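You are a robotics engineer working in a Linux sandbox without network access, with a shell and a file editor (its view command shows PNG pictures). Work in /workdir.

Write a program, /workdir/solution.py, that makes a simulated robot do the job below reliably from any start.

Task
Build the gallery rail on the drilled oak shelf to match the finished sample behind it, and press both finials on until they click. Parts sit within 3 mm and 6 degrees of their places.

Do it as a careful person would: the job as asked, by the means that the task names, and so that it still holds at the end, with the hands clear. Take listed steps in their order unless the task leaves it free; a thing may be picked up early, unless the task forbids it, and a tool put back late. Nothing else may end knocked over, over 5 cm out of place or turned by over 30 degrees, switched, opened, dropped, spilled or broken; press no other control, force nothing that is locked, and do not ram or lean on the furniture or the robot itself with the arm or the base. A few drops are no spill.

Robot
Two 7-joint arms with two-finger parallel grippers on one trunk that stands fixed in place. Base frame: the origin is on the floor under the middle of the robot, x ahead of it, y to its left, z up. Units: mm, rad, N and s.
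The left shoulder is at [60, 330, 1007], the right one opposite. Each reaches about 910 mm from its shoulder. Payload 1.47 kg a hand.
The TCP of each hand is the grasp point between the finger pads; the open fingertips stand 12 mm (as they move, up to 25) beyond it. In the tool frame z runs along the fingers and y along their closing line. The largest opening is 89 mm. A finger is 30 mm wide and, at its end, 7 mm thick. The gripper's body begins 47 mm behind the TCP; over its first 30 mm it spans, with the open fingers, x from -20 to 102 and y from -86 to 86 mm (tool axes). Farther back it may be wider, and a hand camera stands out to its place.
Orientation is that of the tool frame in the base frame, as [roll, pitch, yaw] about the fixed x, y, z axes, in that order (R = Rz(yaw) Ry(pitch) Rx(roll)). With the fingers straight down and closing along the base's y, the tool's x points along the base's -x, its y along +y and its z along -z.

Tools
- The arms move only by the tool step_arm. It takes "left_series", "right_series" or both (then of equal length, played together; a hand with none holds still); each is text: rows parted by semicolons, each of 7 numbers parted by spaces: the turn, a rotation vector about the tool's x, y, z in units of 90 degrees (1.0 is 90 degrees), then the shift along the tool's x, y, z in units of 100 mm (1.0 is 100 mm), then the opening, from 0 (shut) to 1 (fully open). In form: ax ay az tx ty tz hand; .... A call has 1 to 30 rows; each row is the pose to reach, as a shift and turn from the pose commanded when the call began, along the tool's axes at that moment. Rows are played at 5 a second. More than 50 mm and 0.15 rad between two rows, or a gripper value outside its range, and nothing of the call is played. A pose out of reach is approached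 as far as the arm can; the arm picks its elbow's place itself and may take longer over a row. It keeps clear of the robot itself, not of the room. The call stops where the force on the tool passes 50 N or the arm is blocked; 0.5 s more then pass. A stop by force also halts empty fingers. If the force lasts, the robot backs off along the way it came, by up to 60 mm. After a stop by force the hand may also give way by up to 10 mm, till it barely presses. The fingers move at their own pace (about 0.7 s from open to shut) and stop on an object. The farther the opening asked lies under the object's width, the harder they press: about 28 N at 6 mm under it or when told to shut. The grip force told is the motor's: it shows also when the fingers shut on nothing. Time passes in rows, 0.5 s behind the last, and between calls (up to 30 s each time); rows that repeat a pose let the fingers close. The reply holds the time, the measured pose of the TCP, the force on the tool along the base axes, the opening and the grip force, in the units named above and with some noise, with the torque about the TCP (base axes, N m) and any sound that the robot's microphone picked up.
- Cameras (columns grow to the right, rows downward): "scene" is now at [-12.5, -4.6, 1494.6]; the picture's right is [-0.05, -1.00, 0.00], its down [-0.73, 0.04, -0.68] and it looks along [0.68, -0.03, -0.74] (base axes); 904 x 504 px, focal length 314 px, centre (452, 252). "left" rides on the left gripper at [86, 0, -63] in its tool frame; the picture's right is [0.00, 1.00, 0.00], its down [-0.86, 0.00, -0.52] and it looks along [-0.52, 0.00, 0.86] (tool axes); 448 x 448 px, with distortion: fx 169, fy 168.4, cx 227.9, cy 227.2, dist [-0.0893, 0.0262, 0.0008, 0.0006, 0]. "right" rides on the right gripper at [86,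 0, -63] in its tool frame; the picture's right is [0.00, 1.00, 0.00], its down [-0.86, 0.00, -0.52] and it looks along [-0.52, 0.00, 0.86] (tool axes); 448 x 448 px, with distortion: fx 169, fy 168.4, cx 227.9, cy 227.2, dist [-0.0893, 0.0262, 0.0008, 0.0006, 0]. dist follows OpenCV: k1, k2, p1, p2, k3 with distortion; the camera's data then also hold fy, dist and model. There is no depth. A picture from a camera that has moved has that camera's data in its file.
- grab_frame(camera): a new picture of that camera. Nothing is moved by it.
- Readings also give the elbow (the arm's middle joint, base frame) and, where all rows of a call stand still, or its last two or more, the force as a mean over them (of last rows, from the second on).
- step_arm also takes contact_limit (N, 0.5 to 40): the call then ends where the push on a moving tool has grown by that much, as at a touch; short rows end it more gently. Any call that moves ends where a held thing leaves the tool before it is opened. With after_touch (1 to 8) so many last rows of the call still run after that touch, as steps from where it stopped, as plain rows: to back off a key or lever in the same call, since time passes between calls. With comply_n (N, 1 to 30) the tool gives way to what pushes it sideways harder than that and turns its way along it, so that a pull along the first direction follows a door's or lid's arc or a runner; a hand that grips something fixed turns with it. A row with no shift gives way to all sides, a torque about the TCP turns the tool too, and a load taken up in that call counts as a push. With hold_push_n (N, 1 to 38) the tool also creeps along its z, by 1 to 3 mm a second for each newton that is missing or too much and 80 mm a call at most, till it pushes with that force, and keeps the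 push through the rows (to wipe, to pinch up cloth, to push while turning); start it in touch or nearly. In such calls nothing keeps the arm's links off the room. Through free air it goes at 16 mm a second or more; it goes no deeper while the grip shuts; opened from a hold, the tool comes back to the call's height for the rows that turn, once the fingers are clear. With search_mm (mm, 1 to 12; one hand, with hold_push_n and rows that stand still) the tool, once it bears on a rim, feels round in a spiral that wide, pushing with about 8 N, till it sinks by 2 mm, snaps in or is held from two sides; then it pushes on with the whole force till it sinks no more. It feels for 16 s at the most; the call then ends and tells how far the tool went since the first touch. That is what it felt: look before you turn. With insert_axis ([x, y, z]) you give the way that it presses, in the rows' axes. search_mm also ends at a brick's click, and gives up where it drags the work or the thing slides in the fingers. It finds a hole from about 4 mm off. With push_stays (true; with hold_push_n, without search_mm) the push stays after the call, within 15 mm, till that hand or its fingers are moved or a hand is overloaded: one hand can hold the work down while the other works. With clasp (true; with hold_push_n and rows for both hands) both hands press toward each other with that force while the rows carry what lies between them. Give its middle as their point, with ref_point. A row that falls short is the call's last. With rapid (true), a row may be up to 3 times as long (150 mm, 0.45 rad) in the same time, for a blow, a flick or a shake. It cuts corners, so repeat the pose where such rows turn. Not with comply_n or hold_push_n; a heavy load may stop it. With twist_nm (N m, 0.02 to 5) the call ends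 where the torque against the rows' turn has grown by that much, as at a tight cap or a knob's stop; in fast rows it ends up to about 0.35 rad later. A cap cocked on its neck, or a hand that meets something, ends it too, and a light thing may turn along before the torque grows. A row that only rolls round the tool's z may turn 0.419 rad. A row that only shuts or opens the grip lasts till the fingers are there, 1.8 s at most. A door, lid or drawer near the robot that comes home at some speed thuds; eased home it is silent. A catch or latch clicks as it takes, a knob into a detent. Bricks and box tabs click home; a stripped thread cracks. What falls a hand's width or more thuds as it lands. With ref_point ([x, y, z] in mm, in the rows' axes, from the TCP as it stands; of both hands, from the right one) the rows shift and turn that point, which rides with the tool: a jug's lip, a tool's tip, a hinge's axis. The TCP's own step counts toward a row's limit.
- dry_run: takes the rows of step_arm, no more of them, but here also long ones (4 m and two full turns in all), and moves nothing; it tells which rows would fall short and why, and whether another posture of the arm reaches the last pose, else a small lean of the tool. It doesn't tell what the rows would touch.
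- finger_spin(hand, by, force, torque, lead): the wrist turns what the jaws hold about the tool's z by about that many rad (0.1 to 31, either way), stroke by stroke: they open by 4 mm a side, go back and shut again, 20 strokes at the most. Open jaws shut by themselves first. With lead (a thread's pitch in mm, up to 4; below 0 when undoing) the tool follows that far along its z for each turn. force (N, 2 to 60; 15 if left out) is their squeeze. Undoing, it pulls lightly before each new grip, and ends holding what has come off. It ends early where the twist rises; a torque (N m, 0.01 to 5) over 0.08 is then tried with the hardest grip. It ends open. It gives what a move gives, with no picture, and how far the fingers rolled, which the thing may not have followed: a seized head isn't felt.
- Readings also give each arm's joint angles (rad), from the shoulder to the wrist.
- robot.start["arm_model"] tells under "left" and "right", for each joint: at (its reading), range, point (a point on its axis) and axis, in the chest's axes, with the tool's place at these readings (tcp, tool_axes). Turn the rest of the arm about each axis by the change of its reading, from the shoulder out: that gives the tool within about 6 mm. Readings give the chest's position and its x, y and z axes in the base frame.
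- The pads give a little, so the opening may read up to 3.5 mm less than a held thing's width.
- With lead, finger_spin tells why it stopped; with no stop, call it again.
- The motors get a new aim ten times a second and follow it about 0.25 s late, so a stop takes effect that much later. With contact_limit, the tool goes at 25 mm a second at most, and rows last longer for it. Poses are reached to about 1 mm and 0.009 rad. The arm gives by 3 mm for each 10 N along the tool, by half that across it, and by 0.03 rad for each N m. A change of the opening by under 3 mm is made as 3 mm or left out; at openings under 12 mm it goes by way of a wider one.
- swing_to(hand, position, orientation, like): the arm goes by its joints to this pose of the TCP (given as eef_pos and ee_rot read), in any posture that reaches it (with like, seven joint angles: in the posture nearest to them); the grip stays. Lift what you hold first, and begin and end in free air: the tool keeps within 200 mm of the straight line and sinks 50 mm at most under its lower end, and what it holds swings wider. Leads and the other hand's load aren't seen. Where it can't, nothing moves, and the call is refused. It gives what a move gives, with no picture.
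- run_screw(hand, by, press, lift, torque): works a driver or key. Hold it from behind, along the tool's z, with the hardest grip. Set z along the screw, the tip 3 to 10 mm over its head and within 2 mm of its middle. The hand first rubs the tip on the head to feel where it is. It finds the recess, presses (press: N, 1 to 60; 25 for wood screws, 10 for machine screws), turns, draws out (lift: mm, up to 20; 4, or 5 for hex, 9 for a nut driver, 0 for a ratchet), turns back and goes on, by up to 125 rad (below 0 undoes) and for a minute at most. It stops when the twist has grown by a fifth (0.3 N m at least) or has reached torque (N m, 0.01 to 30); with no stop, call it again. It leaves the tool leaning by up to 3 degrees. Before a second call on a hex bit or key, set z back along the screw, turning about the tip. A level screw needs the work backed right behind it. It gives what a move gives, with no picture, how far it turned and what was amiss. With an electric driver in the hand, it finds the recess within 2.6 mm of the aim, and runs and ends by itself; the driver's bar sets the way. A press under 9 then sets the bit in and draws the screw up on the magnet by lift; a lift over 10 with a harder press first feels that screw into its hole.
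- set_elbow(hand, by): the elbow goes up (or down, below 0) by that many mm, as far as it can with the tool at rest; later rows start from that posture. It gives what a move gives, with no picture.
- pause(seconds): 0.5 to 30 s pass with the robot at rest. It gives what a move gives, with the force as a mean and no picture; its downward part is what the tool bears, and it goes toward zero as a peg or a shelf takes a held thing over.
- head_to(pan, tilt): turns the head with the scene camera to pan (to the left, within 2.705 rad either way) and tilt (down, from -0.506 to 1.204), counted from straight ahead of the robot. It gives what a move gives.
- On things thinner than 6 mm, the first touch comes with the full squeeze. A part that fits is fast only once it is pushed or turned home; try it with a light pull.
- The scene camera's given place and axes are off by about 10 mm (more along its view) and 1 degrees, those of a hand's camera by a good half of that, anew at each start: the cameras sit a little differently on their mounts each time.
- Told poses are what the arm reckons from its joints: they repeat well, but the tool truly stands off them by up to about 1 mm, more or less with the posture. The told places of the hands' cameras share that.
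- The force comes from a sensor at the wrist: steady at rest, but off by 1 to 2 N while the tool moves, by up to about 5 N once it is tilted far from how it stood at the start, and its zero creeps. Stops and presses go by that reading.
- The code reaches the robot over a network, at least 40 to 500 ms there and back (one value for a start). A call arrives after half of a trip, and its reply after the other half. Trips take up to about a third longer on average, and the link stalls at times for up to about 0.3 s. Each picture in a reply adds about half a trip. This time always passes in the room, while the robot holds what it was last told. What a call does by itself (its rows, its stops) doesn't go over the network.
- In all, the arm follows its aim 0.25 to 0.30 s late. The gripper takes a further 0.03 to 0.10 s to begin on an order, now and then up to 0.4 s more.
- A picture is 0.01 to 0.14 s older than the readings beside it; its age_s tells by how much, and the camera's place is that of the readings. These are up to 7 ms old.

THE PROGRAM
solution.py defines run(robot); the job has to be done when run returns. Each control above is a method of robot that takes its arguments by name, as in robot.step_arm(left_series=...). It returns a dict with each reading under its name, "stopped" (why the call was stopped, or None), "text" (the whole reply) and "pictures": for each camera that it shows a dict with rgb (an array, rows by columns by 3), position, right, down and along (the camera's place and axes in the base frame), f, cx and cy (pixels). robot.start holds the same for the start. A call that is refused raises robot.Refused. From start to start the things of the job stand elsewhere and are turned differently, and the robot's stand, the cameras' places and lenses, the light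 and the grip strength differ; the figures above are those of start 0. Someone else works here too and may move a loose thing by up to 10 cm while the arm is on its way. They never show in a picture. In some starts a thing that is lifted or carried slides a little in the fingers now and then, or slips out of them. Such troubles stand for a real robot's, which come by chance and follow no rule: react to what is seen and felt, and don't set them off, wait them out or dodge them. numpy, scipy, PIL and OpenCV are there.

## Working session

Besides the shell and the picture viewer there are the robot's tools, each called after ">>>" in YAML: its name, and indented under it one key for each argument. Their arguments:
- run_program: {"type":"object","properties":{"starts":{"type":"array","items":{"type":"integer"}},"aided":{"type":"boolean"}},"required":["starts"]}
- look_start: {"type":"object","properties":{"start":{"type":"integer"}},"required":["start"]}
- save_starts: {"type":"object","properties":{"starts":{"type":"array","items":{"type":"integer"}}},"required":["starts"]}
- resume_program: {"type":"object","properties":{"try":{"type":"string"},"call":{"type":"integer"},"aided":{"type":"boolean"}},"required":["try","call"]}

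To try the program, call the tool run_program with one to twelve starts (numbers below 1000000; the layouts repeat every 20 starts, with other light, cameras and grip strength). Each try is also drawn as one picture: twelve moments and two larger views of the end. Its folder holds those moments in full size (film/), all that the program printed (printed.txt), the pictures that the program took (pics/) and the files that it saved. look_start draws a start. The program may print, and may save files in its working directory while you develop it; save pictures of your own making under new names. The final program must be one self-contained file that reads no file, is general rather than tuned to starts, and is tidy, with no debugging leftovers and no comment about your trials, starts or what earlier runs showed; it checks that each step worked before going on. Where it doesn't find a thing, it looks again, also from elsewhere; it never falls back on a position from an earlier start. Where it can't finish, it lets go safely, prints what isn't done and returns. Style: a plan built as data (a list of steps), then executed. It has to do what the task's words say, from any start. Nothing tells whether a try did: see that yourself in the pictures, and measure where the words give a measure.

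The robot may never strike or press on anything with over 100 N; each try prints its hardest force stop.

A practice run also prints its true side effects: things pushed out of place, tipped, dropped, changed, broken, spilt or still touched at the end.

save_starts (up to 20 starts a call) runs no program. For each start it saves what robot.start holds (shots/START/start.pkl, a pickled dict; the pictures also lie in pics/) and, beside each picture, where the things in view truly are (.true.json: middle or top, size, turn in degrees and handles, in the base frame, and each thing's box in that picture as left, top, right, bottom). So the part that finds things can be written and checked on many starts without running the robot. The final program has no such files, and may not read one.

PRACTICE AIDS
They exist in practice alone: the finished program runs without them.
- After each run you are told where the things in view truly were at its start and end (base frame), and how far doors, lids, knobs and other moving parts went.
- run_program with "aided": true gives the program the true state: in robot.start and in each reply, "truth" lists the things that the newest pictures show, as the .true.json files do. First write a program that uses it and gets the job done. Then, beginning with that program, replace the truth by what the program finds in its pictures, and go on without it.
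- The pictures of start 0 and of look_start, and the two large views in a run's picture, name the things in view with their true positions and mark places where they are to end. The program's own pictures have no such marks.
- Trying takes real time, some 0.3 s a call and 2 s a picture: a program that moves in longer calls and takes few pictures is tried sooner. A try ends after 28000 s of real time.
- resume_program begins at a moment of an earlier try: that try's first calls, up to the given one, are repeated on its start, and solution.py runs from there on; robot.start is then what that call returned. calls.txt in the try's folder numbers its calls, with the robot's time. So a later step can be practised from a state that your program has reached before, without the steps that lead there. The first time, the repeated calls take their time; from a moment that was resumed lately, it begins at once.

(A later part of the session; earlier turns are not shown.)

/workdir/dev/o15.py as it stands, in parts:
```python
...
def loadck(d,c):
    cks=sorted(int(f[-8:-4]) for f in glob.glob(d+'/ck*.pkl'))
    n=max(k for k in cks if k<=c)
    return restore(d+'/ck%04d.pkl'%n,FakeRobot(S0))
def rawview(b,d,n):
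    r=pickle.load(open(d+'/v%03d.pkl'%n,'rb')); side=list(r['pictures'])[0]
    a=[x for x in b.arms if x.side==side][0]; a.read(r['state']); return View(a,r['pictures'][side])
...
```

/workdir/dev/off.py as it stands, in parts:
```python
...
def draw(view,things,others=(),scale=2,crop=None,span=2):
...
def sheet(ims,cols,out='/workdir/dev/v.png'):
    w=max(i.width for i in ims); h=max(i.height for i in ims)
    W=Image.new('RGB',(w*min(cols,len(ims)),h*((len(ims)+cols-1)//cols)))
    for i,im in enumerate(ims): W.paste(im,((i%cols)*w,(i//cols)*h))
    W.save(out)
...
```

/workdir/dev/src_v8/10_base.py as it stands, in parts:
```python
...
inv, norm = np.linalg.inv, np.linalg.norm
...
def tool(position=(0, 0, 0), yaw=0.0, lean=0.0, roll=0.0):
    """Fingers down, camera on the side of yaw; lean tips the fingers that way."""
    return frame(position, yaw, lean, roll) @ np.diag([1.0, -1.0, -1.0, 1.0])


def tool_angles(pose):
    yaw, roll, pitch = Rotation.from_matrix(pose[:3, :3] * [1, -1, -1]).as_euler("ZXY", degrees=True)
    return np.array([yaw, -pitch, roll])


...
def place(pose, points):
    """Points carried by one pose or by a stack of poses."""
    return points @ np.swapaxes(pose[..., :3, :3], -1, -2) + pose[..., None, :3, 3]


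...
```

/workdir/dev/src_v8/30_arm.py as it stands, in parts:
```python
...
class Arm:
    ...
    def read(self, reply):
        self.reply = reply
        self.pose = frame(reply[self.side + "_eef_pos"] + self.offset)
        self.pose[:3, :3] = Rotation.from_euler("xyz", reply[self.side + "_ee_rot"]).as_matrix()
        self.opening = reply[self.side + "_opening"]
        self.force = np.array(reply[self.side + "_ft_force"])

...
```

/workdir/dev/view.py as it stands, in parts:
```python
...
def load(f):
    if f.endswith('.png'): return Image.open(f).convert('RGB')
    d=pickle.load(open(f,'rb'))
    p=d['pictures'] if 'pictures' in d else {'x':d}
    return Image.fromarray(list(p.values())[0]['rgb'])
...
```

```bash
cd /workdir; grep -n "TROUBLE" runs/040_start415/log.txt runs/040_start434/log.txt | cut -c1-150; cat dev/src/30_arm.py
```

```text
runs/040_start415/log.txt:200:[c435 v72 t684] TROUBLE the post would not go onto its place
runs/040_start415/log.txt:402:[c771 v101 t1131] TROUBLE the post would not go onto its place
runs/040_start415/log.txt:448:[c843 v118 t1255] TROUBLE the short rail slipped out of the fingers
runs/040_start415/log.txt:471:[c881 v131 t1319] TROUBLE the fingers did not get hold of the short rail
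runs/040_start415/log.txt:495:[c921 v144 t1387] TROUBLE the short rail slipped out of the fingers
runs/040_start415/log.txt:519:[c970 v160 t1474] TROUBLE the short rail slipped out of the fingers
runs/040_start415/log.txt:614:[c1164 v189 t1801] TROUBLE the finial slipped out of the fingers
runs/040_start434/log.txt:191:[c400 v61 t727] TROUBLE the spindle would not go onto its place
# ---------------------------------------------------------------- the arms

FULL_GAP = 88.7
UPPER_ARM, FOREARM, ELBOW_KINK = 297.7, 351.2, np.radians(12.75)
WRIST_ALONG, WRIST_ACROSS = 247.0, 76.0
AT_EASE = [-0.3, -0.3, 0.0, 2.3, 0.0, 1.1, -0.3]
TILTS = np.arange(-40, 41, 5)
SLIDE = 18.0
DRIFT = 0.27  # a hand that pushes down gives way outward by this share


class Arm:
    """One arm, with the pose that it was last told (aim) and the one that it reports (pose)."""

    def __init__(self, robot, side):
        self.robot, self.side = robot, side
        self.sign = 1 if side == "left" else -1
        self.shoulder = np.add(robot.start["chest position"], robot.start["arm_model"][side]["point"][0])
        self.offset = np.zeros(3)
        self.read(robot.start)
        self.aim, self.gap, self.parked = self.pose, FULL_GAP, False
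        self.load, self.held_width, self.slid = None, 0.0, False
        self.taken_at = self.first_hold = None
        self.zero = self.force
        picture = robot.start["pictures"][side]
        camera = frame(picture["position"])
        axes = np.transpose([picture["right"], picture["down"], picture["along"]])
        camera[:3, :3] = Rotation.from_matrix(axes).as_matrix()
        self.mount = inv(self.pose) @ camera

    def read(self, reply):
        self.reply = reply
        self.pose = frame(reply[self.side + "_eef_pos"] + self.offset)
        self.pose[:3, :3] = Rotation.from_euler("xyz", reply[self.side + "_ee_rot"]).as_matrix()
        self.opening = reply[self.side + "_opening"]
        self.force = np.array(reply[self.side + "_ft_force"])

    def call(self, control, **arguments):
        try:
            self.read(control(**arguments))
        except self.robot.Refused as refusal:
            raise Trouble(f"the {self.side} arm refused a move: {refusal}") from None

    @property
    def holding(self):
        return self.load is not None and self.opening > 4

    def take(self, thing):
        thing.put(thing.pose, self)
        self.load, self.held_width, self.slid = thing, self.opening, False
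        self.taken_at, self.first_hold = self.pose, thing.local

    def mind_load(self):
        """Fingers that have shut further have lost their load, or caught it by a thinner end."""
        if not self.holding:
            self.aim = self.pose
            raise Trouble(f"the {self.load.kind.name} slipped out of the fingers")
        if self.opening < self.held_width - 2.5:
            note("SLID", self.held_width, self.opening, self.force)  #D
            self.held_width, self.slid = self.opening, True
            self.load.put(raised(self.load.pose, -SLIDE), self)

    @property
    def inward(self):
        return unit((self.shoulder - self.pose[:3, 3]) * [1, 1, 0])

    def bearing(self, point):
        return heading(point - self.shoulder)

    def posture(self, poses):
        """Spare reach, bend of the wrist and turn of the last joint at a stack of poses, elbow up."""
        along = poses[..., :3, 2]
        flange = poses[..., :3, 3] - WRIST_ALONG * along - self.shoulder
        outward = across = unit(flange - dot(flange, along) * along)
        for _ in range(3):
            wrist = flange - WRIST_ACROSS * across
            length, line = norm(wrist, axis=-1, keepdims=True), unit(wrist)
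            cosine = (length ** 2 + FOREARM ** 2 - UPPER_ARM ** 2) / (2 * length * FOREARM)
            droop = np.arccos(np.clip(cosine, -1, 1)) + ELBOW_KINK
            forearm = np.cos(droop) * line + np.sin(droop) * unit(line * line[..., 2:] - UP)
            sideways = forearm - dot(forearm, along) * along
            across = unit(sideways)
        bend = np.degrees(np.arctan2(norm(sideways, axis=-1), dot(forearm, along)[..., 0]))
        bend = np.where(dot(across, outward)[..., 0] > 0, bend, -bend)
        turn = np.degrees(np.arctan2(dot(across, poses[..., :3, 1]), dot(across, poses[..., :3, 0])))
        return UPPER_ARM + FOREARM - length[..., 0], bend, turn[..., 0]

    def strain(self, poses):
        """0 where the arm is at ease; 1 and more where it cannot be relied on."""
        spare, bend, turn = self.posture(poses)
        return (np.maximum(0, (25 - spare) / 20) ** 2 + np.maximum(0, (28 - bend) / 14) ** 2
                + np.maximum(0, (abs(turn) - 140) / 28) ** 2)

    def follow(self, poses, gap=None, stride=45.0, rest=0, **options):
        """Moves through the poses in straight lines; tells whether the last one was reached unstopped."""
        self.gap, self.parked = self.gap if gap is None else min(gap, FULL_GAP), False
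        rows, last = [], self.aim
        for pose in poses:
            step = steps_of(inv(last) @ pose)
            count = int(np.ceil(max(norm(step[:3]) / stride, norm(step[3:]) / 7.5, 0.1)))
            rows += [last @ nudge(step * (i + 1) / count) for i in range(count)]
            last = pose
        rows += [last] * rest
        for first in range(0, len(rows), 30):
            batch = rows[first:first + 30]
            numbers = [np.r_[step[3:] / 90, step[:3] / 100, self.gap / FULL_GAP]
                       for step in (steps_of(inv(self.aim) @ row) for row in batch)]
            series = "; ".join(" ".join(f"{value:.5f}" for value in row) for row in numbers)
            self.call(self.robot.step_arm, **{self.side + "_series": series}, **options)
            self.aim, line = batch[-1].copy(), unit(batch[-1][:3, 3] - self.aim[:3, 3])
            if self.load:
                self.mind_load()
            if self.reply["stopped"]:
                self.aim[:3, 3] += line * (line @ (self.pose - self.aim)[:3, 3])
            miss = steps_of(inv(self.aim) @ self.pose)
            push = 0 if self.reply["stopped"] else max(0, norm(self.force) - 2)
            astray = norm(miss[:3]) > 6 + 1.5 * push or norm(miss[3:]) > 2 + 0.3 * push
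            if astray:
                self.aim = self.pose
            if astray or self.reply["stopped"]:
                return False
        return True

    def rise(self, height, **options):
        return self.follow([raised(self.aim, height)], **options)

    def grip(self, gap):
        self.follow([self.aim], gap, rest=3)

    def tare(self):
        self.follow([self.aim], rest=2)
        self.zero = self.force

    def touch(self, depth):
        """Goes down gently by up to depth; tells whether it came to bear on something."""
        bottom = self.pose[2, 3] - depth
        for _ in range(5):
            if (self.force - self.zero)[2] < 1.5:
                if self.rise(bottom - self.aim[2, 3], stride=1, contact_limit=2):
                    return False
                self.rise(-2, rest=2)
            push = self.force - self.zero
            note("   touch", self.pose[2, 3] - bottom - depth, push, self.reply[self.side + "_wrist_torque"])  #D
            if push[2] > 6:
                self.rise(push[2] / 2, rest=2)
            elif push[2] >= 1.5:
                return True
        return False

    def shortfall(self, poses, relief, gap=None):
        """How far each of a stack of poses has to rise for hand and load to clear a chart of heights."""
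        boxes = np.vstack([hand_boxes(self.gap), hand_boxes(self.gap if gap is None else gap)[:8]])
        points = [lattice(box, 28) for box in boxes]
        if self.load:
            points.append(place(self.load.local, self.load.kind.skin))
        points = place(poses, np.vstack(points))
        return (look_up(np.broadcast_to(relief, CHART_SHAPE), points) - points[..., 2]).max(axis=-1)

    def travel(self, goal, relief, gap=None):
        """Goes to a pose with hand and load kept above a height, or a chart of heights, on the way."""
        ends = []
        for pose in (self.aim, goal):
            angles, unwound = tool_angles(pose), self.bearing(pose[:3, 3]) + self.posture(pose)[2]
            ends.append(np.r_[pose[:3, 3], unwound + wrap(angles[0] - unwound), angles[1:]])
        change, stride = ends[1] - ends[0], 24 if self.load else 44
        count = int(np.ceil(max(norm(change[:3]) / stride, norm(change[3:]) / 7.3, 1)))
        way = []
        for i in range(count + 1):
            position, (yaw, lean, roll) = np.split(ends[0] + change * i / count, 2)
            bearing, tilts = self.bearing(position), TILTS * (0 < i < count)
            choices = np.array([frame(position, bearing, tilt) for tilt in tilts]) @ tool(0, yaw - bearing, lean, roll)
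            lift = np.maximum(0, self.shortfall(choices, relief, gap))
            choices[:, 2, 3] += lift
            way.append(choices[np.argmin(self.strain(choices) + (tilts / 35) ** 2 + lift / 300)])
        way, rows = np.array(way), np.arange(count + 1)
        way[:, 2, 3] = (way[:, 2, 3] - stride * np.maximum(0, abs(rows - rows[:, None]) - 1)).max(axis=1)
        if not self.follow([way[0], *way, way[-1], goal], gap, rest=1):
            raise Trouble(f"the {self.side} arm did not get where it was sent")
        self.aim = self.aim @ nudge(0.4 * steps_of(inv(self.aim) @ self.pose))

    def park(self, floor):
        """Draws the hand back to its own side and puts the joints at ease."""
        if self.parked:
            return
        self.rise(max(0, floor + 80 - self.pose[2, 3]))
        position = self.shoulder + [370, 120 * self.sign, -20]
        swing = dict(hand=self.side, position=position.tolist(), orientation=[np.pi, 0, 0], like=AT_EASE)
        try:
            self.call(self.robot.swing_to, **swing)
        except Trouble:
            self.travel(tool(position), floor)
            self.call(self.robot.swing_to, **swing)
        self.aim, self.parked = self.pose, True

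    def settle(self, goal, point, within=0.4, yaw_within=1.0):
        """Comes down to a pose, and again until a point of the tool frame is over its place.

        The arm lands on a coarse grid that shifts with each move, so only the axes that are off are moved.
        """
        self.follow([goal])
        for _ in range(10):
            miss = (place(self.pose, point[None]) - place(goal, point[None]))[0] * [1, 1, 0]
            turn = steps_of(self.pose @ inv(goal))[5]
            off, askew = abs(miss) > within, abs(turn) > yaw_within
            if not (off.any() or askew):
                return
            again = self.aim.copy()
            again[:3, :3] = frame(yaw=-0.7 * turn * askew)[:3, :3] @ again[:3, :3]
            again[:3, 3] -= 0.7 * miss * off
            away = again.copy()
            away[:3, :3] = frame(yaw=1.3 * np.sign(turn) * askew)[:3, :3] @ away[:3, :3]
            away[:3, 3] += 2.6 * np.sign(miss) * off + [0, 0, 2]
            self.follow([away, again])

    def eye(self, position, yaw, lean):
        """The pose that puts the camera at a place, drawn in toward the shoulder as far as need be."""
        pose = tool(position, yaw, lean)
        pose[:3, 3] -= pose[:3, :3] @ self.mount[:3, 3]
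        while self.posture(pose)[0] < 15:
            pose[:2, 3] -= 5 * unit(pose[:2, 3] - self.shoulder[:2])
        return pose

    def look(self):
        return View(self, self.robot.grab_frame(camera=self.side)["pictures"][self.side])
```

```bash
cd /workdir; n=$(grep -n "=====" runs/040_start415/log.txt | awk -F: '$1<200' | tail -1 | cut -d: -f1); sed -n "${n},200p" runs/040_start415/log.txt | sed 's/  */ /g; s/\[ /[/g' | cut -c1-150 | head -75; sed -n 77,90p dev/shim.py
```

```text
[c312 v63 t529] ===== stand a post 0.00 left [723.41 507.36 788.16] [10.12 12.01 -0.01] grip [-5.14 -0.91 48.54] 36.00 -> [688.83 276.35 791. ] [-8.7 
[c314 v64 t532] refresh rack [0.55 0.4 0.24 -0.17 0.11 0.03] 0.97
[c319 v64 t540] gripped 19.20 [0.4 -0.6 -0.3] [0.02 -0.02 0.82 -0.1 0.2 0.06]
[c322 v65 t545] in hand [0.16 0.62 0.11 -0.05 0.13 -0.01] 0.01 at [640.1 288.21 792.54]
[c324 v66 t547] refresh shelf [-0.07 0.27 0.49 -0.12 -0.03 0. ] 0.84
[c328 v66 t552] touch 0.00 [-0.9 0.3 3.4] [0.01, 0.03, 0.02]
[c328 v66 t552] flat off by 10.07
[c328 v66 t552] in hand, pinned [6.58 1.01 -0. 0.52 1.16 -0. ] 0.58
[c332 v66 t556] put [0. 0.] from [-0.2 0.17 13.89 -0.16 -0.04 -0.11]
[c334 v66 t560] touch -4.00 [-1. 0.1 3.3] [0.05, 0.01, 0.02]
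[c334 v66 t560] put at [0.86 0.2 9.9 -0.14 -0.15 -0.11] 19.20
[c336 v66 t561] put [2. 0.] from [1.78 0.91 13.69 -0.1 -0.03 -0.04]
[c338 v66 t564] touch -3.70 [-1. -0.1 2.9] [0.07, 0.01, 0.03]
[c338 v66 t564] put at [2.66 1.13 10. -0.14 -0.15 -0.05] 19.20
[c343 v66 t569] put [-1. 1.73] from [-1.83 1.5 13.59 -0.27 -0.05 -0.14]
[c345 v66 t572] touch -3.80 [-1.1 0. 3.2] [0.04, 0.01, 0.03]
[c345 v66 t572] put at [-1.42 1.77 9.8 -0.15 -0.09 -0.05] 19.20
[c347 v66 t574] put [-1. -1.73] from [-0.1 -2.01 13.39 -0.16 -0.04 -0.11]
[c349 v66 t577] touch -3.60 [-0.7 0.2 2.9] [0.02, 0.04, 0.03]
[c349 v66 t577] put at [0.55 -2.02 9.8 -0.14 -0.15 -0.11] 19.20
[c352 v67 t580] in hand [0.37 -0.45 0.21 -0.22 0.18 -0.05] 0.13 at [641.44 288.35 792.89]
[c352 v67 t580] in hand, slack [5.39 -0.35 2.91 0.52 5.36 0.01] 0.51
[c354 v68 t583] refresh shelf [0.07 -0.06 0.55 -0.2 -0.02 -0.04] 0.87
[c358 v68 t590] touch -9.90 [-1.1 0.2 3.2] [0.09, -0.03, 0.03]
[c358 v68 t590] flat off by -0.21
[c360 v68 t592] put [0. 0.] from [0.38 -0.2 13.99 -0.16 -0.04 -0.07]
[c362 v68 t595] touch -4.00 [-0.9 0.3 3.3] [0.07, -0.01, 0.03]
[c362 v68 t595] put at [0.91 0.19 10.01 -0.03 -0.13 -0.05] 19.20
[c364 v68 t597] put [1. 1.73] from [0.65 2.11 14. -0.16 -0.04 -0.01]
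[c366 v68 t600] touch -4.10 [-0.8 0.3 3.3] [0.06, 0.02, 0.02]
[c366 v68 t600] put at [1.28 2.22 9.91 -0.03 -0.13 0.01] 19.20
[c368 v68 t601] put [-2. 0.] from [-1.98 -0.35 13.89 -0.05 -0.02 -0.05]
[c370 v68 t604] touch -3.80 [-1. 0.6 3. ] [0.01, -0.04, 0.01]
[c370 v68 t604] put at [-1.02 -0.36 10.1 -0.03 -0.13 -0.05] 19.20
[c372 v68 t606] put [1. -1.73] from [1.43 -1.43 13.49 -0.16 -0.04 -0.07]
[c374 v68 t609] touch -3.50 [-0.9 0.3 3. ] [0.05, 0.0, 0.02]
[c374 v68 t609] put at [2.56 -1.25 10. -0.03 -0.13 -0.05] 19.20
[c377 v69 t612] in hand [0.85 -0.58 0.59 -0.13 0.51 -0.03] 0.19 at [640.82 288.31 792.89]
[c377 v69 t612] in hand, slack [5.28 -0.32 2.2 0.46 6.15 0.01] 0.51
[c379 v70 t615] refresh shelf [0.09 0.07 0.46 -0.14 0.01 0.01] 0.88
[c383 v70 t622] touch -10.60 [-1.2 0.4 3. ] [0.0, -0.06, 0.02]
[c383 v70 t622] flat off by -0.28
[c388 v70 t627] put [3.6 0. ] from [3.65 1.14 14.59 -0.14 -0.15 0.03]
[c390 v70 t630] touch -4.50 [-0.8 -0.2 3.2] [0.09, 0.01, 0.02]
[c390 v70 t630] put at [3.74 1.06 10.1 -0.13 -0.2 0.03] 19.20
[c392 v70 t632] put [2.55 2.55] from [1.9 3.19 13.89 -0.14 -0.15 0.03]
[c394 v70 t635] touch -4.00 [-0.8 0.4 3.1] [0.02, 0.01, 0.01]
[c394 v70 t635] put at [2.49 3.18 9.9 -0.13 -0.2 0.03] 19.20
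[c397 v70 t637] put [0. 3.6] from [-0.88 3.3 14.09 -0.14 -0.15 0.03]
[c399 v70 t640] touch -4.00 [-1.2 0.4 2.9] [0.01, -0.07, 0.02]
[c399 v70 t640] put at [0.02 3.29 10.1 -0.13 -0.2 0.03] 19.20
[c404 v70 t645] put [-2.55 2.55] from [-3. 1.74 13.69 -0.14 -0.15 0.03]
[c406 v70 t648] touch -3.70 [-1.1 0.5 2.9] [-0.01, -0.03, 0.01]
[c406 v70 t648] put at [-2.31 1.76 10. -0.13 -0.2 0.03] 19.20
[c409 v71 t651] in hand [1.13 -0.85 0.86 0.03 0.62 -0. ] 0.18 at [641.19 288.15 792.99]
[c409 v71 t651] in hand, slack [5.01 -0.46 0.41 0.16 7.08 -0. ] 0.48
[c411 v72 t654] refresh shelf [0.01 0.01 0.4 -0.1 0.01 0.06] 0.88
[c415 v72 t660] touch -10.30 [-0.6 0.8 2.6] [-0.02, -0.02, 0.01]
[c415 v72 t660] flat off by -0.01
[c417 v72 t662] put [-3.6 0. ] from [-3.5 -1.18 13.79 -0.14 -0.15 -0.03]
[c419 v72 t666] touch -3.80 [-0.5 0.4 2.9] [0.02, 0.02, 0.02]
[c419 v72 t666] put at [-2.21 -1.38 10. -0.13 -0.2 -0.03] 19.20
[c422 v72 t668] put [-2.55 -2.55] from [-1.61 -3.49 13.19 -0.15 -0.09 -0.03]
[c424 v72 t672] touch -3.40 [-0.3 0.4 3.1] [0.05, -0.01, 0.03]
[c424 v72 t672] put at [-1.22 -3.69 9.8 -0.13 -0.2 -0.03] 19.20
[c427 v72 t674] put [-0. -3.6] from [1.34 -3.29 14.49 -0.08 -0.14 -0.01]
[c429 v72 t678] touch -4.50 [-0.6 0.5 2.6] [0.02, 0.0, 0.02]
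[c429 v72 t678] put at [2.15 -3.45 10. -0.06 -0.25 -0.01] 19.20
[c432 v72 t680] put [2.55 -2.55] from [3.56 -1.75 13.79 -0.14 -0.15 0.03]
[c434 v72 t683] touch -3.60 [-0.9 0.6 2.7] [0.01, -0.03, 0.01]
[c434 v72 t683] put at [3.81 -1.87 10.19 -0.14 -0.15 0.03] 19.20
[c435 v72 t684] TROUBLE the post would not go onto its place
def true_near(arm):
    T=arm.robot.grab_frame(camera=arm.side)['truth']; T=T['things'] if isinstance(T,dict) else T
    t=min([t for t in T if 'shelf' not in t['name']],key=lambda t:np.linalg.norm(np.array(t['centre'])-arm.pose[:3,3]))
    return '%s %s tilt %s rel %s shelf %s'%(t['name'],t['centre'],t['tilt'],np.array(t['centre'])-arm.pose[:3,3],T[0]['centre'])

def truth_of(robot):
    T=robot.truth; return T['things'] if isinstance(T,dict) else T

def report(text,leg):
    note("=====",text,"%.2f"%leg.cost,leg.arm.side,leg.thing.middle,tool_angles(leg.thing.pose@leg.grip.local),"grip",leg.grip.local[:3,3],leg.grip.gap,"->",leg.goal.middle,tool_angles(leg.goal.pose@leg.grip.local))
```

```bash
cd /workdir/dev; cat > o41.py <<'EOF'
exec(open('/workdir/dev/o15.py').read().split("if __name__")[0])
d=sys.argv[1]; c=int(sys.argv[2]); name=sys.argv[3]
b=loadck(d,c)
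ims=[]
for n in map(int,sys.argv[4:]):
    V=rawview(b,d,n)
    r=pickle.load(open(d+'/v%03d.pkl'%n,'rb'))
    T=r['truth']; T=T['things'] if isinstance(T,dict) else T
    ts=[t for t in T if name in t['name']]
    t=min(ts,key=lambda t:norm(np.array(t['centre'])-V.tool[:3,3]))
    print(n,'tool',V.tool[:3,3],tool_angles(V.tool),'true',t['centre'],t.get('tilt'),t.get('yaw'),'in tool',place(inv(V.tool),np.array([t['centre']],float))[0], 'rel',np.array(t['centre'])-V.tool[:3,3], r['state'][V.arm.side+'_opening'])
    ims.append(draw(V,[],scale=3,crop=(150,150,310,390)))
sheet(ims,4)
EOF
python o41.py /workdir/runs/040_start415 312 post 63 64 65 66 67 68 69 70 71
```

```text
63 tool [719.  505.8 860.1] [10.09 11.69  0.31] true [724.0, 507.0, 788.0] 0 -90.0 in tool [-9.58  0.09 71.65] rel [  5.    1.2 -72.1] 88.8
64 tool [635.2 289.  810.3] [-8.8  11.97 -0.15] true [653.0, 286.0, 782.0] 4 -110.0 in tool [11.78  0.17 31.43] rel [ 17.8  -3.  -28.3] 19.2
65 tool [683.5 277.7 848.4] [-8.89 12.26 -0.31] true [701.0, 275.0, 820.0] 4 -110.0 in tool [11.27 -0.19 31.51] rel [ 17.5  -2.7 -28.4] 19.2
66 tool [636.5 289.2 820.7] [-8.89 12.2  -0.31] true [654.0, 287.0, 793.0] 1 -110.0 in tool [11.38 -0.68 30.8 ] rel [ 17.5  -2.2 -27.7] 19.2
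67 tool [683.9 277.5 859. ] [-8.89 12.2  -0.31] true [701.0, 275.0, 831.0] 1 -110.0 in tool [10.97 -0.33 31.02] rel [ 17.1  -2.5 -28. ] 19.2
68 tool [635.9 288.9 820.5] [-8.78 12.09  0.2 ] true [653.0, 286.0, 793.0] 1 -110.0 in tool [11.2   0.35 30.52] rel [ 17.1  -2.9 -27.5] 19.2
69 tool [684.2 277.4 858.7] [-8.78 12.32 -0.31] true [701.0, 275.0, 831.0] 0 -110.0 in tool [10.67 -0.34 30.68] rel [ 16.8  -2.4 -27.7] 19.2
70 tool [636.2 289.  820.3] [-8.78 12.32 -0.31] true [653.0, 286.0, 793.0] 1 -110.0 in tool [10.84  0.25 30.31] rel [ 16.8  -3.  -27.3] 19.2
71 tool [684.1 277.6 857.8] [-8.67 12.2   0.2 ] true [701.0, 275.0, 831.0] 1 -110.0 in tool [11.05  0.12 29.81] rel [ 16.9  -2.6 -26.8] 19.2
```

View /workdir/dev/v.png

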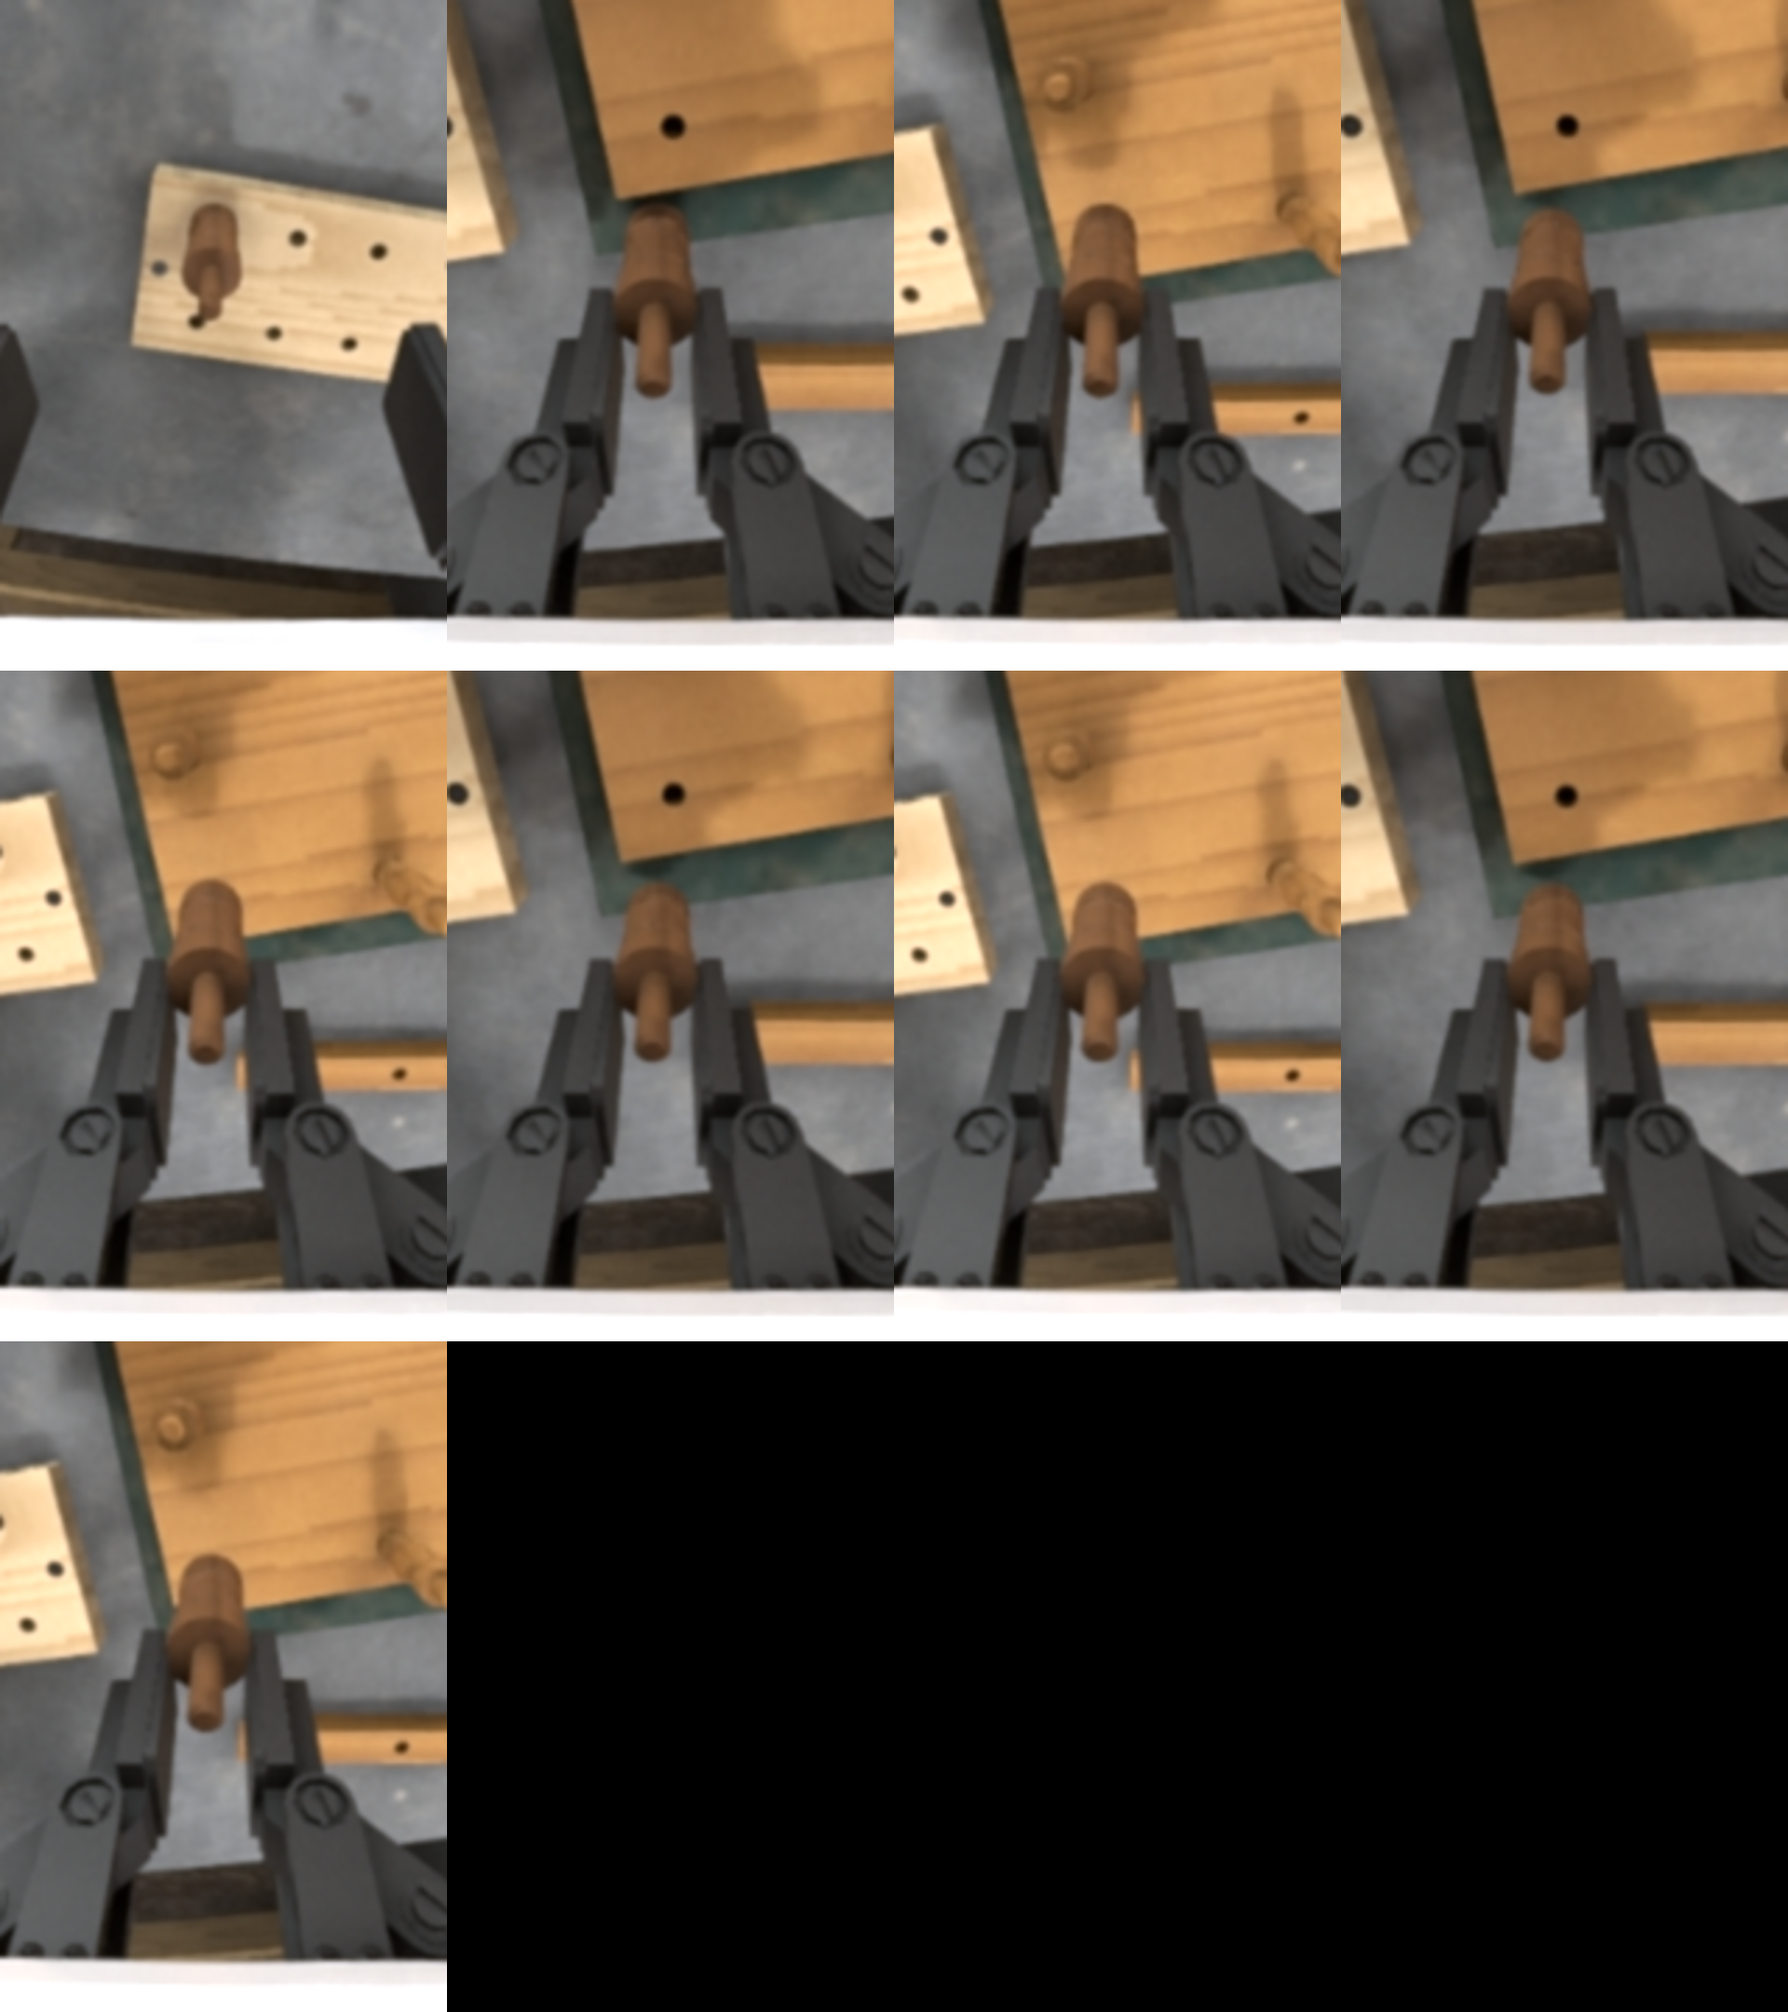

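```bash
cd /workdir; n=$(grep -n "=====" runs/040_start434/log.txt | awk -F: '$1<191' | tail -1 | cut -d: -f1); sed -n "${n},191p" runs/040_start434/log.txt | grep -v " touch \| put \[" | sed 's/  */ /g; s/\[ /[/g' | cut -c1-190 | head -34; cat dev/src/40_vision.py | sed -n '60,180p'
```

```text
[c207 v52 t433] ===== stand a spindle 2.43 left [724.03 299.03 780.97] [49.95 12. -0.01] grip [-3.35 -3.99 57.5 ] 29.00 -> [689.95 163.94 783.44] [-13.04 12.11 0.04]
[c209 v53 t453] refresh rack [0.19 0.26 -0.23 -0.09 0.07 0. ] 0.96
[c215 v53 t464] gripped 12.80 [0.1 0.7 -0.2] [0.11 -0.52 0.5 0.02 -0.08 -0.23]
[c218 v54 t468] in hand [0.31 -0.63 0.17 0.16 1.04 0.03] 0.66 at [654.03 199.62 784.78]
[c220 v55 t471] refresh shelf [0.2 0.09 0.34 0.05 -0.14 -0.08] 0.98
[c224 v55 t478] flat off by 9.38
[c224 v55 t478] in hand, pinned [-2.52 -0.34 -0. 0.26 -2.94 -0. ] 0.66
[c228 v55 t485] put at [0.39 -0.04 5.11 -0.13 0.23 0.12] 12.50
[c231 v55 t489] put at [0.93 1.02 4.91 -0.13 0.23 0.18] 12.50
[c234 v55 t493] put at [-0.1 0.85 4.9 -0.02 -0.09 0.09] 12.50
[c237 v55 t498] put at [-0.15 0.9 4.81 -0.13 0.23 0.12] 12.50
[c240 v55 t502] put at [1.46 1.72 4.5 0.04 0.08 0.12] 12.50
[c243 v55 t506] put at [1.56 1.83 4.4 -0.13 0.23 0.12] 12.50
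[c246 v55 t511] put at [1.17 1.45 4.4 -0.15 0.02 0.09] 12.50
[c249 v55 t515] put at [0.96 1.19 4.5 0.04 0.08 0.12] 12.50
[c258 v55 t528] put at [1.24 1.43 4.51 -0.13 0.23 0.12] 12.50
[c261 v55 t532] put at [1.91 2.67 3.5 -0.1 0.27 0.13] 12.50
[c264 v55 t536] put at [1.21 1.98 3.7 -0.15 0.02 0.09] 12.50
[c267 v55 t541] put at [1.02 1.68 3.7 -0.03 -0.01 0.1 ] 12.50
[c270 v55 t545] put at [1.6 1.69 3.5 -0.13 0.23 0.12] 12.50
[c273 v55 t550] put at [2.41 2.85 2.2 -0.13 0.23 0.12] 12.50
[c276 v55 t554] put at [1.72 1.82 2.3 -0.17 -0.18 0.19] 12.50
[c279 v55 t558] put at [1.62 1.51 2.4 -0.09 -0.17 0.19] 12.50
[c285 v55 t566] put at [-2.11 -0.58 10.51 -0.15 0.02 0.09] 12.50
[c290 v55 t573] put at [1.02 -1.71 10.71 -0.15 0.02 0.09] 12.50
[c293 v56 t576] in hand [-0.87 0.02 -0.59 -0.01 -1.24 -0. ] 0.29 at [653.41 199.74 785.84]
[c293 v56 t576] in hand, slack [-3.94 -0.18 -2.46 0.35 -0.92 0.01] 0.59
[c295 v57 t579] refresh shelf [-3.15 -0.2 0.39 0.13 -0.15 0.56] 0.96
[c299 v57 t587] flat off by 0.60
[c313 v57 t605] put at [0.5 0.47 9.8 0.04 0.08 -0.04] 12.50
[c327 v57 t623] put at [-0.46 1.87 10. 0.04 0.08 -0.04] 12.50
[c333 v57 t631] put at [-0.38 -1.44 10. 0.04 0.08 -0.04] 12.50
[c337 v57 t637] put at [1.7 -0.26 9.9 0.04 0.08 -0.04] 12.50
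[c340 v58 t640] in hand [-0.37 -0.22 -0.28 -0. -0.35 0. ] 0.11 at [650.38 200.14 785.44]
    normals = unit(view.pixels(place(pose, (local + 0.3 * tangents)[keep])) - pixels) @ [[0, 1], [-1, 0]]
    steps = np.arange(-span - 2, span + 2.1, 0.5)
    profiles = sample(view.wood, pixels[:, None] + steps[:, None] * normals[:, None])
    drops, steps = profiles[:, :-4] - profiles[:, 4:], steps[2:-2]
    best = 2 + np.argmax((drops * (1 - 0.4 * (steps / span) ** 2))[:, 2:-2], axis=1)
    around = best[:, None] + np.arange(-2, 3)
    peak = np.take_along_axis(drops, around, axis=1)
    slope, curve = peak @ [-2, -1, 0, 1, 2] / 10, peak @ [-2, 1, 2, 1, -2] / 7
    shift = slope / np.maximum(curve, 1e-3)
    clear = (peak[:, 2] > 7) & (abs(shift) < 1.2)
    return Marks(view, local[keep], pixels, normals, steps[best] + 0.5 * np.clip(shift, -1, 1), clear)


def fit(thing, views, others, spread, pivot=None, spans=(8, 4, 2, 2), mount_spread=None):
    """The pose at which a thing's outline meets the edges in the views, and the share of the outline that does.

    spread tells how far it may shift and turn about the pivot; with mount_spread the camera's seat is fitted too.
    """
    pivot = frame(thing.middle) if pivot is None else pivot
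    arm, start, seat = views[0].arm, inv(pivot) @ thing.pose, views[0].arm.mount
    guess, share = np.zeros(7 if mount_spread is None else 13), 0.0

    def apply(values):
        if mount_spread is not None:
            arm.mount = seat @ nudge(values[7:] * mount_spread)
        return pivot @ nudge(values[1:7] * spread) @ start

    def misses(values):
        pose, swell = apply(values), 0.3 * values[0]
        return np.concatenate([
            (dot(m.view.pixels(place(pose, m.points)) - m.pixels, m.normals)[:, 0] + swell - m.offsets)
            for m in marks])

    for span in spans:
        marks = [find_edges(view, thing, apply(guess), others, span) for view in views]
        marks = [m for m in marks if m]
        if not marks:
            break
        clear, tolerance = np.concatenate([m.clear for m in marks]), span / 4

        def residuals(values):
            error = misses(values)[clear] / tolerance
            return np.r_[np.sign(error) * np.sqrt(np.log1p(error ** 2)), values]

        guess = least_squares(residuals, guess, max_nfev=15, xtol=1e-4, ftol=1e-4).x
        share = np.sum(clear * np.exp(-misses(guess) ** 2 / 2)) / max(len(clear), 25)
    return apply(guess), share


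LOOSE = np.array([10, 10, 1.0, 0.1, 0.1, 20])
ASLANT = np.array([10, 10, 1.0, 0.3, 0.3, 10])
UNMOVED = np.array([1.2, 1.2, 1.0, 0.3, 0.3, 0.15])
AREA, CELL = np.array([[496, -640], [900, 640]]), 2.0
CHART_SHAPE = tuple(np.int32((AREA[1] - AREA[0]) / CELL))


def best_fit(kind, poses, views, others, spread, **options):
    """Of several guesses at a thing's pose, the one that fits best."""
    fits = [fit(Thing(kind, pose), views, others, spread, **options) for pose in poses]
    return max(fits, key=lambda found: found[1])


def plan_view(views, height):
    """The work area from straight above, as colours; each spot comes from the views that look down on it most."""
    x, y = np.meshgrid(*(np.arange(low, high, CELL) for low, high in AREA.T), indexing="ij")
    points = np.stack([x, y, np.full_like(x, height)], axis=-1).reshape(-1, 3)
    total, weights = 0.0, 1e-12
    for view in views:
        steep = -unit(points - view.camera[:3, 3])[:, 2:]
        weight = (view.shows(points, 4.0)[:, None] * steep ** 24).reshape(*x.shape, 1)
        total = total + weight * sample(view.rgb, view.pixels(points).reshape(*x.shape, 2))
        weights = weights + weight
    return np.float32(total / weights)


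def woodiness(rgb):
    return np.clip(((rgb[..., 0] - rgb[..., 2]) / (rgb[..., 0] + rgb[..., 2] + 10) - 0.06) / 0.08, 0, 1)


def redness(rgb):
    """About 0 for oak and for grey, 0.03 and more for the dark wood."""
    return rgb @ np.float32([1, -2, 1]) / (rgb.sum(axis=-1) + 40)


def to_cells(points):
    return (points[..., :2] - AREA[0]) / CELL


def look_up(chart, points):
    cells = np.clip(to_cells(points) + 0.5, 0, np.subtract(CHART_SHAPE, 1)).astype(int)
    return chart[cells[..., 0], cells[..., 1]]


def paint(chart, cells, value, margin):
    """Fills the hull of some cells, and a margin of cells round it."""
    hull = cv2.convexHull(np.int32(np.round(np.clip(cells[:, ::-1], -5000, 5000))))
    cv2.fillConvexPoly(chart, hull, value)
    cv2.polylines(chart, [hull], True, value, int(2 * margin) + 1)


def blank(chart, thing, margin):
    """Wipes a thing off a chart of the work area."""
    paint(chart, to_cells(thing.corners), 0, margin / CELL)


def match(chart, length, width):
    """Where on the chart a patch of this size stands out best: score, middle and direction."""
    size = int((np.hypot(length, width) / 2 + 14) / CELL)
    x, y = np.meshgrid(*[np.arange(-size, size + 1) * CELL] * 2, indexing="ij")
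    found = []
    for yaw in np.arange(0, 180, 3 if length > 100 else 15):
        turned = (x + 1j * y) * np.exp(-1j * np.radians(yaw))
        outside = np.maximum(abs(turned.real) - length / 2, abs(turned.imag) - width / 2)
        inner, ring = (outside < -2) & (outside > -30), (outside > 3) & (outside < 11)
        scores = cv2.filter2D(chart, -1, np.float32(inner / inner.sum() - ring / ring.sum()),
                              borderType=cv2.BORDER_CONSTANT)
        cell = np.unravel_index(np.argmax(scores), scores.shape)
        found.append((scores[cell], AREA[0] + CELL * np.array(cell), yaw))
    return max(found, key=lambda entry: entry[0])
```

```bash
cd /workdir/dev; sed -i 's/scale=3,crop=(150,150,310,390)/scale=3,crop=(170,170,290,330)/' o41.py; python o41.py /workdir/runs/040_start434 207 spindle 53 54 55 57; sed -n '1,60p' src/40_vision.py; cat src/10_base.py | sed -n '15,76p'
```

```text
53 tool [649.2 201.2 818.8] [-12.82  12.03   0.09] true [644.0, 202.0, 774.0] 17 -147.0 in tool [-14.47   0.44  42.72] rel [ -5.2   0.8 -44.8] 12.5
54 tool [685.2 165.  856.7] [-12.74  11.12  -0.09] true [680.0, 166.0, 812.0] 16 -147.0 in tool [-13.81   0.1   42.84] rel [ -5.2   1.  -44.7] 12.5
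55 tool [654.9 200.1 829.4] [-12.79   8.02  -0.49] true [644.0, 202.0, 786.0] 6 -148.0 in tool [-17.     0.19  41.44] rel [-10.9   1.9 -43.4] 12.5
57 tool [651.8 200.4 829.6] [-12.36   8.08  -0.32] true [641.0, 202.0, 786.0] 5 -147.0 in tool [-16.91   0.51  41.64] rel [-10.8   1.6 -43.6] 12.5
# ---------------------------------------------------------------- seeing

class View:
    """A picture from a hand's camera, balanced so that the table is grey and wood is red minus blue."""

    def __init__(self, arm, picture):
        self.arm, self.tool, self.lens = arm, arm.pose, picture
        self.hand = hand_boxes(arm.opening)[:9]
        rgb = cv2.GaussianBlur(np.float32(picture["rgb"]), (0, 0), 0.7)
        pixels = rgb[::4, ::4].reshape(-1, 3)
        bright = pixels.max(axis=1)
        grey = pixels[(np.ptp(pixels, axis=1) < 0.25 * bright) & (bright > 30) & (bright < 200)]
        self.rgb = rgb * np.float32(80 / np.median(grey[:, 1]) / np.median(grey / grey[:, 1:2], axis=0))
        self.wood = self.rgb[..., 0] - self.rgb[..., 2]

    @property
    def camera(self):
        return self.tool @ self.arm.mount

    def project(self, points):
        """Pixels of points that are given in the camera's frame."""
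        x, y = np.moveaxis(np.clip(points[..., :2] / np.maximum(points[..., 2:], 1e-3), -2.5, 2.5), -1, 0)
        k1, k2, p1, p2, k3 = self.lens["dist"]
        r2 = x * x + y * y
        radial = 1 + r2 * (k1 + r2 * (k2 + r2 * k3))
        column = self.lens["f"] * (x * radial + 2 * p1 * x * y + p2 * (r2 + 2 * x * x)) + self.lens["cx"]
        row = self.lens["fy"] * (y * radial + 2 * p2 * x * y + p1 * (r2 + 2 * y * y)) + self.lens["cy"]
        return np.stack([column, row], axis=-1)

    def pixels(self, points):
        return self.project(place(inv(self.camera), points))

    def shows(self, points, margin=2.0):
        """Which points lie in the picture and clear of the hand."""
        pixels = self.pixels(points)
        inside = ((pixels > 4) & (pixels < np.array(self.wood.shape[::-1]) - 5)).all(axis=-1)
        return inside & ~crosses(self.arm.mount[:3, 3], place(inv(self.tool), points), self.hand, margin)


def sample(image, pixels):
    return cv2.remap(image, np.float32(pixels), None, cv2.INTER_CUBIC, borderMode=cv2.BORDER_REPLICATE)


Marks = namedtuple("Marks", "view points pixels normals offsets clear")


def find_edges(view, thing, pose, others, span):
    """Looks across the expected outline, span pixels to either side, for where the wood ends."""
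    eye = view.camera[:3, 3]
    local, tangents, in_hole = thing.kind.outline(place(inv(pose), eye[None])[0], pose[2, :3])
    points = place(pose, local)
    keep = view.shows(points)
    for other in others:
        back = inv(other.pose)
        keep &= ~crosses(place(back, eye[None])[0], place(back, points), other.kind.boxes, 2.0,
                         np.where(in_hole, 1.0 if other.kind.round else 0.97, np.inf))
    if keep.sum() < 4:
        return None
    pixels = view.pixels(points[keep])
    normals = unit(view.pixels(place(pose, (local + 0.3 * tangents)[keep])) - pixels) @ [[0, 1], [-1, 0]]
inv, norm = np.linalg.inv, np.linalg.norm


class Trouble(Exception):
    """A step did not work out."""


# ---------------------------------------------------------------- poses

def frame(position=(0, 0, 0), yaw=0.0, lean=0.0, roll=0.0):
    pose = np.eye(4)
    pose[:3, :3] = Rotation.from_euler("ZXY", [yaw, roll, -lean], degrees=True).as_matrix()
    pose[:3, 3] = position
    return pose


def tool(position=(0, 0, 0), yaw=0.0, lean=0.0, roll=0.0):
    """Fingers down, camera on the side of yaw; lean tips the fingers that way."""
    return frame(position, yaw, lean, roll) @ np.diag([1.0, -1.0, -1.0, 1.0])


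def tool_angles(pose):
    yaw, roll, pitch = Rotation.from_matrix(pose[:3, :3] * [1, -1, -1]).as_euler("ZXY", degrees=True)
    return np.array([yaw, -pitch, roll])


def nudge(step):
    """The pose of a shift and a rotation vector."""
    pose = frame(step[:3])
    pose[:3, :3] = Rotation.from_rotvec(step[3:], degrees=True).as_matrix()
    return pose


def steps_of(pose):
    return np.r_[pose[:3, 3], Rotation.from_matrix(pose[:3, :3]).as_rotvec(degrees=True)]


def raised(pose, height):
    return frame((0, 0, height)) @ pose


def place(pose, points):
    """Points carried by one pose or by a stack of poses."""
    return points @ np.swapaxes(pose[..., :3, :3], -1, -2) + pose[..., None, :3, 3]


def heading(vector):
    return np.degrees(np.arctan2(vector[1], vector[0]))


def wrap(angle):
    return (angle + 180) % 360 - 180


def unit(vectors):
    return vectors / (norm(vectors, axis=-1, keepdims=True) + 1e-9)


def dot(a, b):
    return np.sum(a * b, axis=-1, keepdims=True)
```

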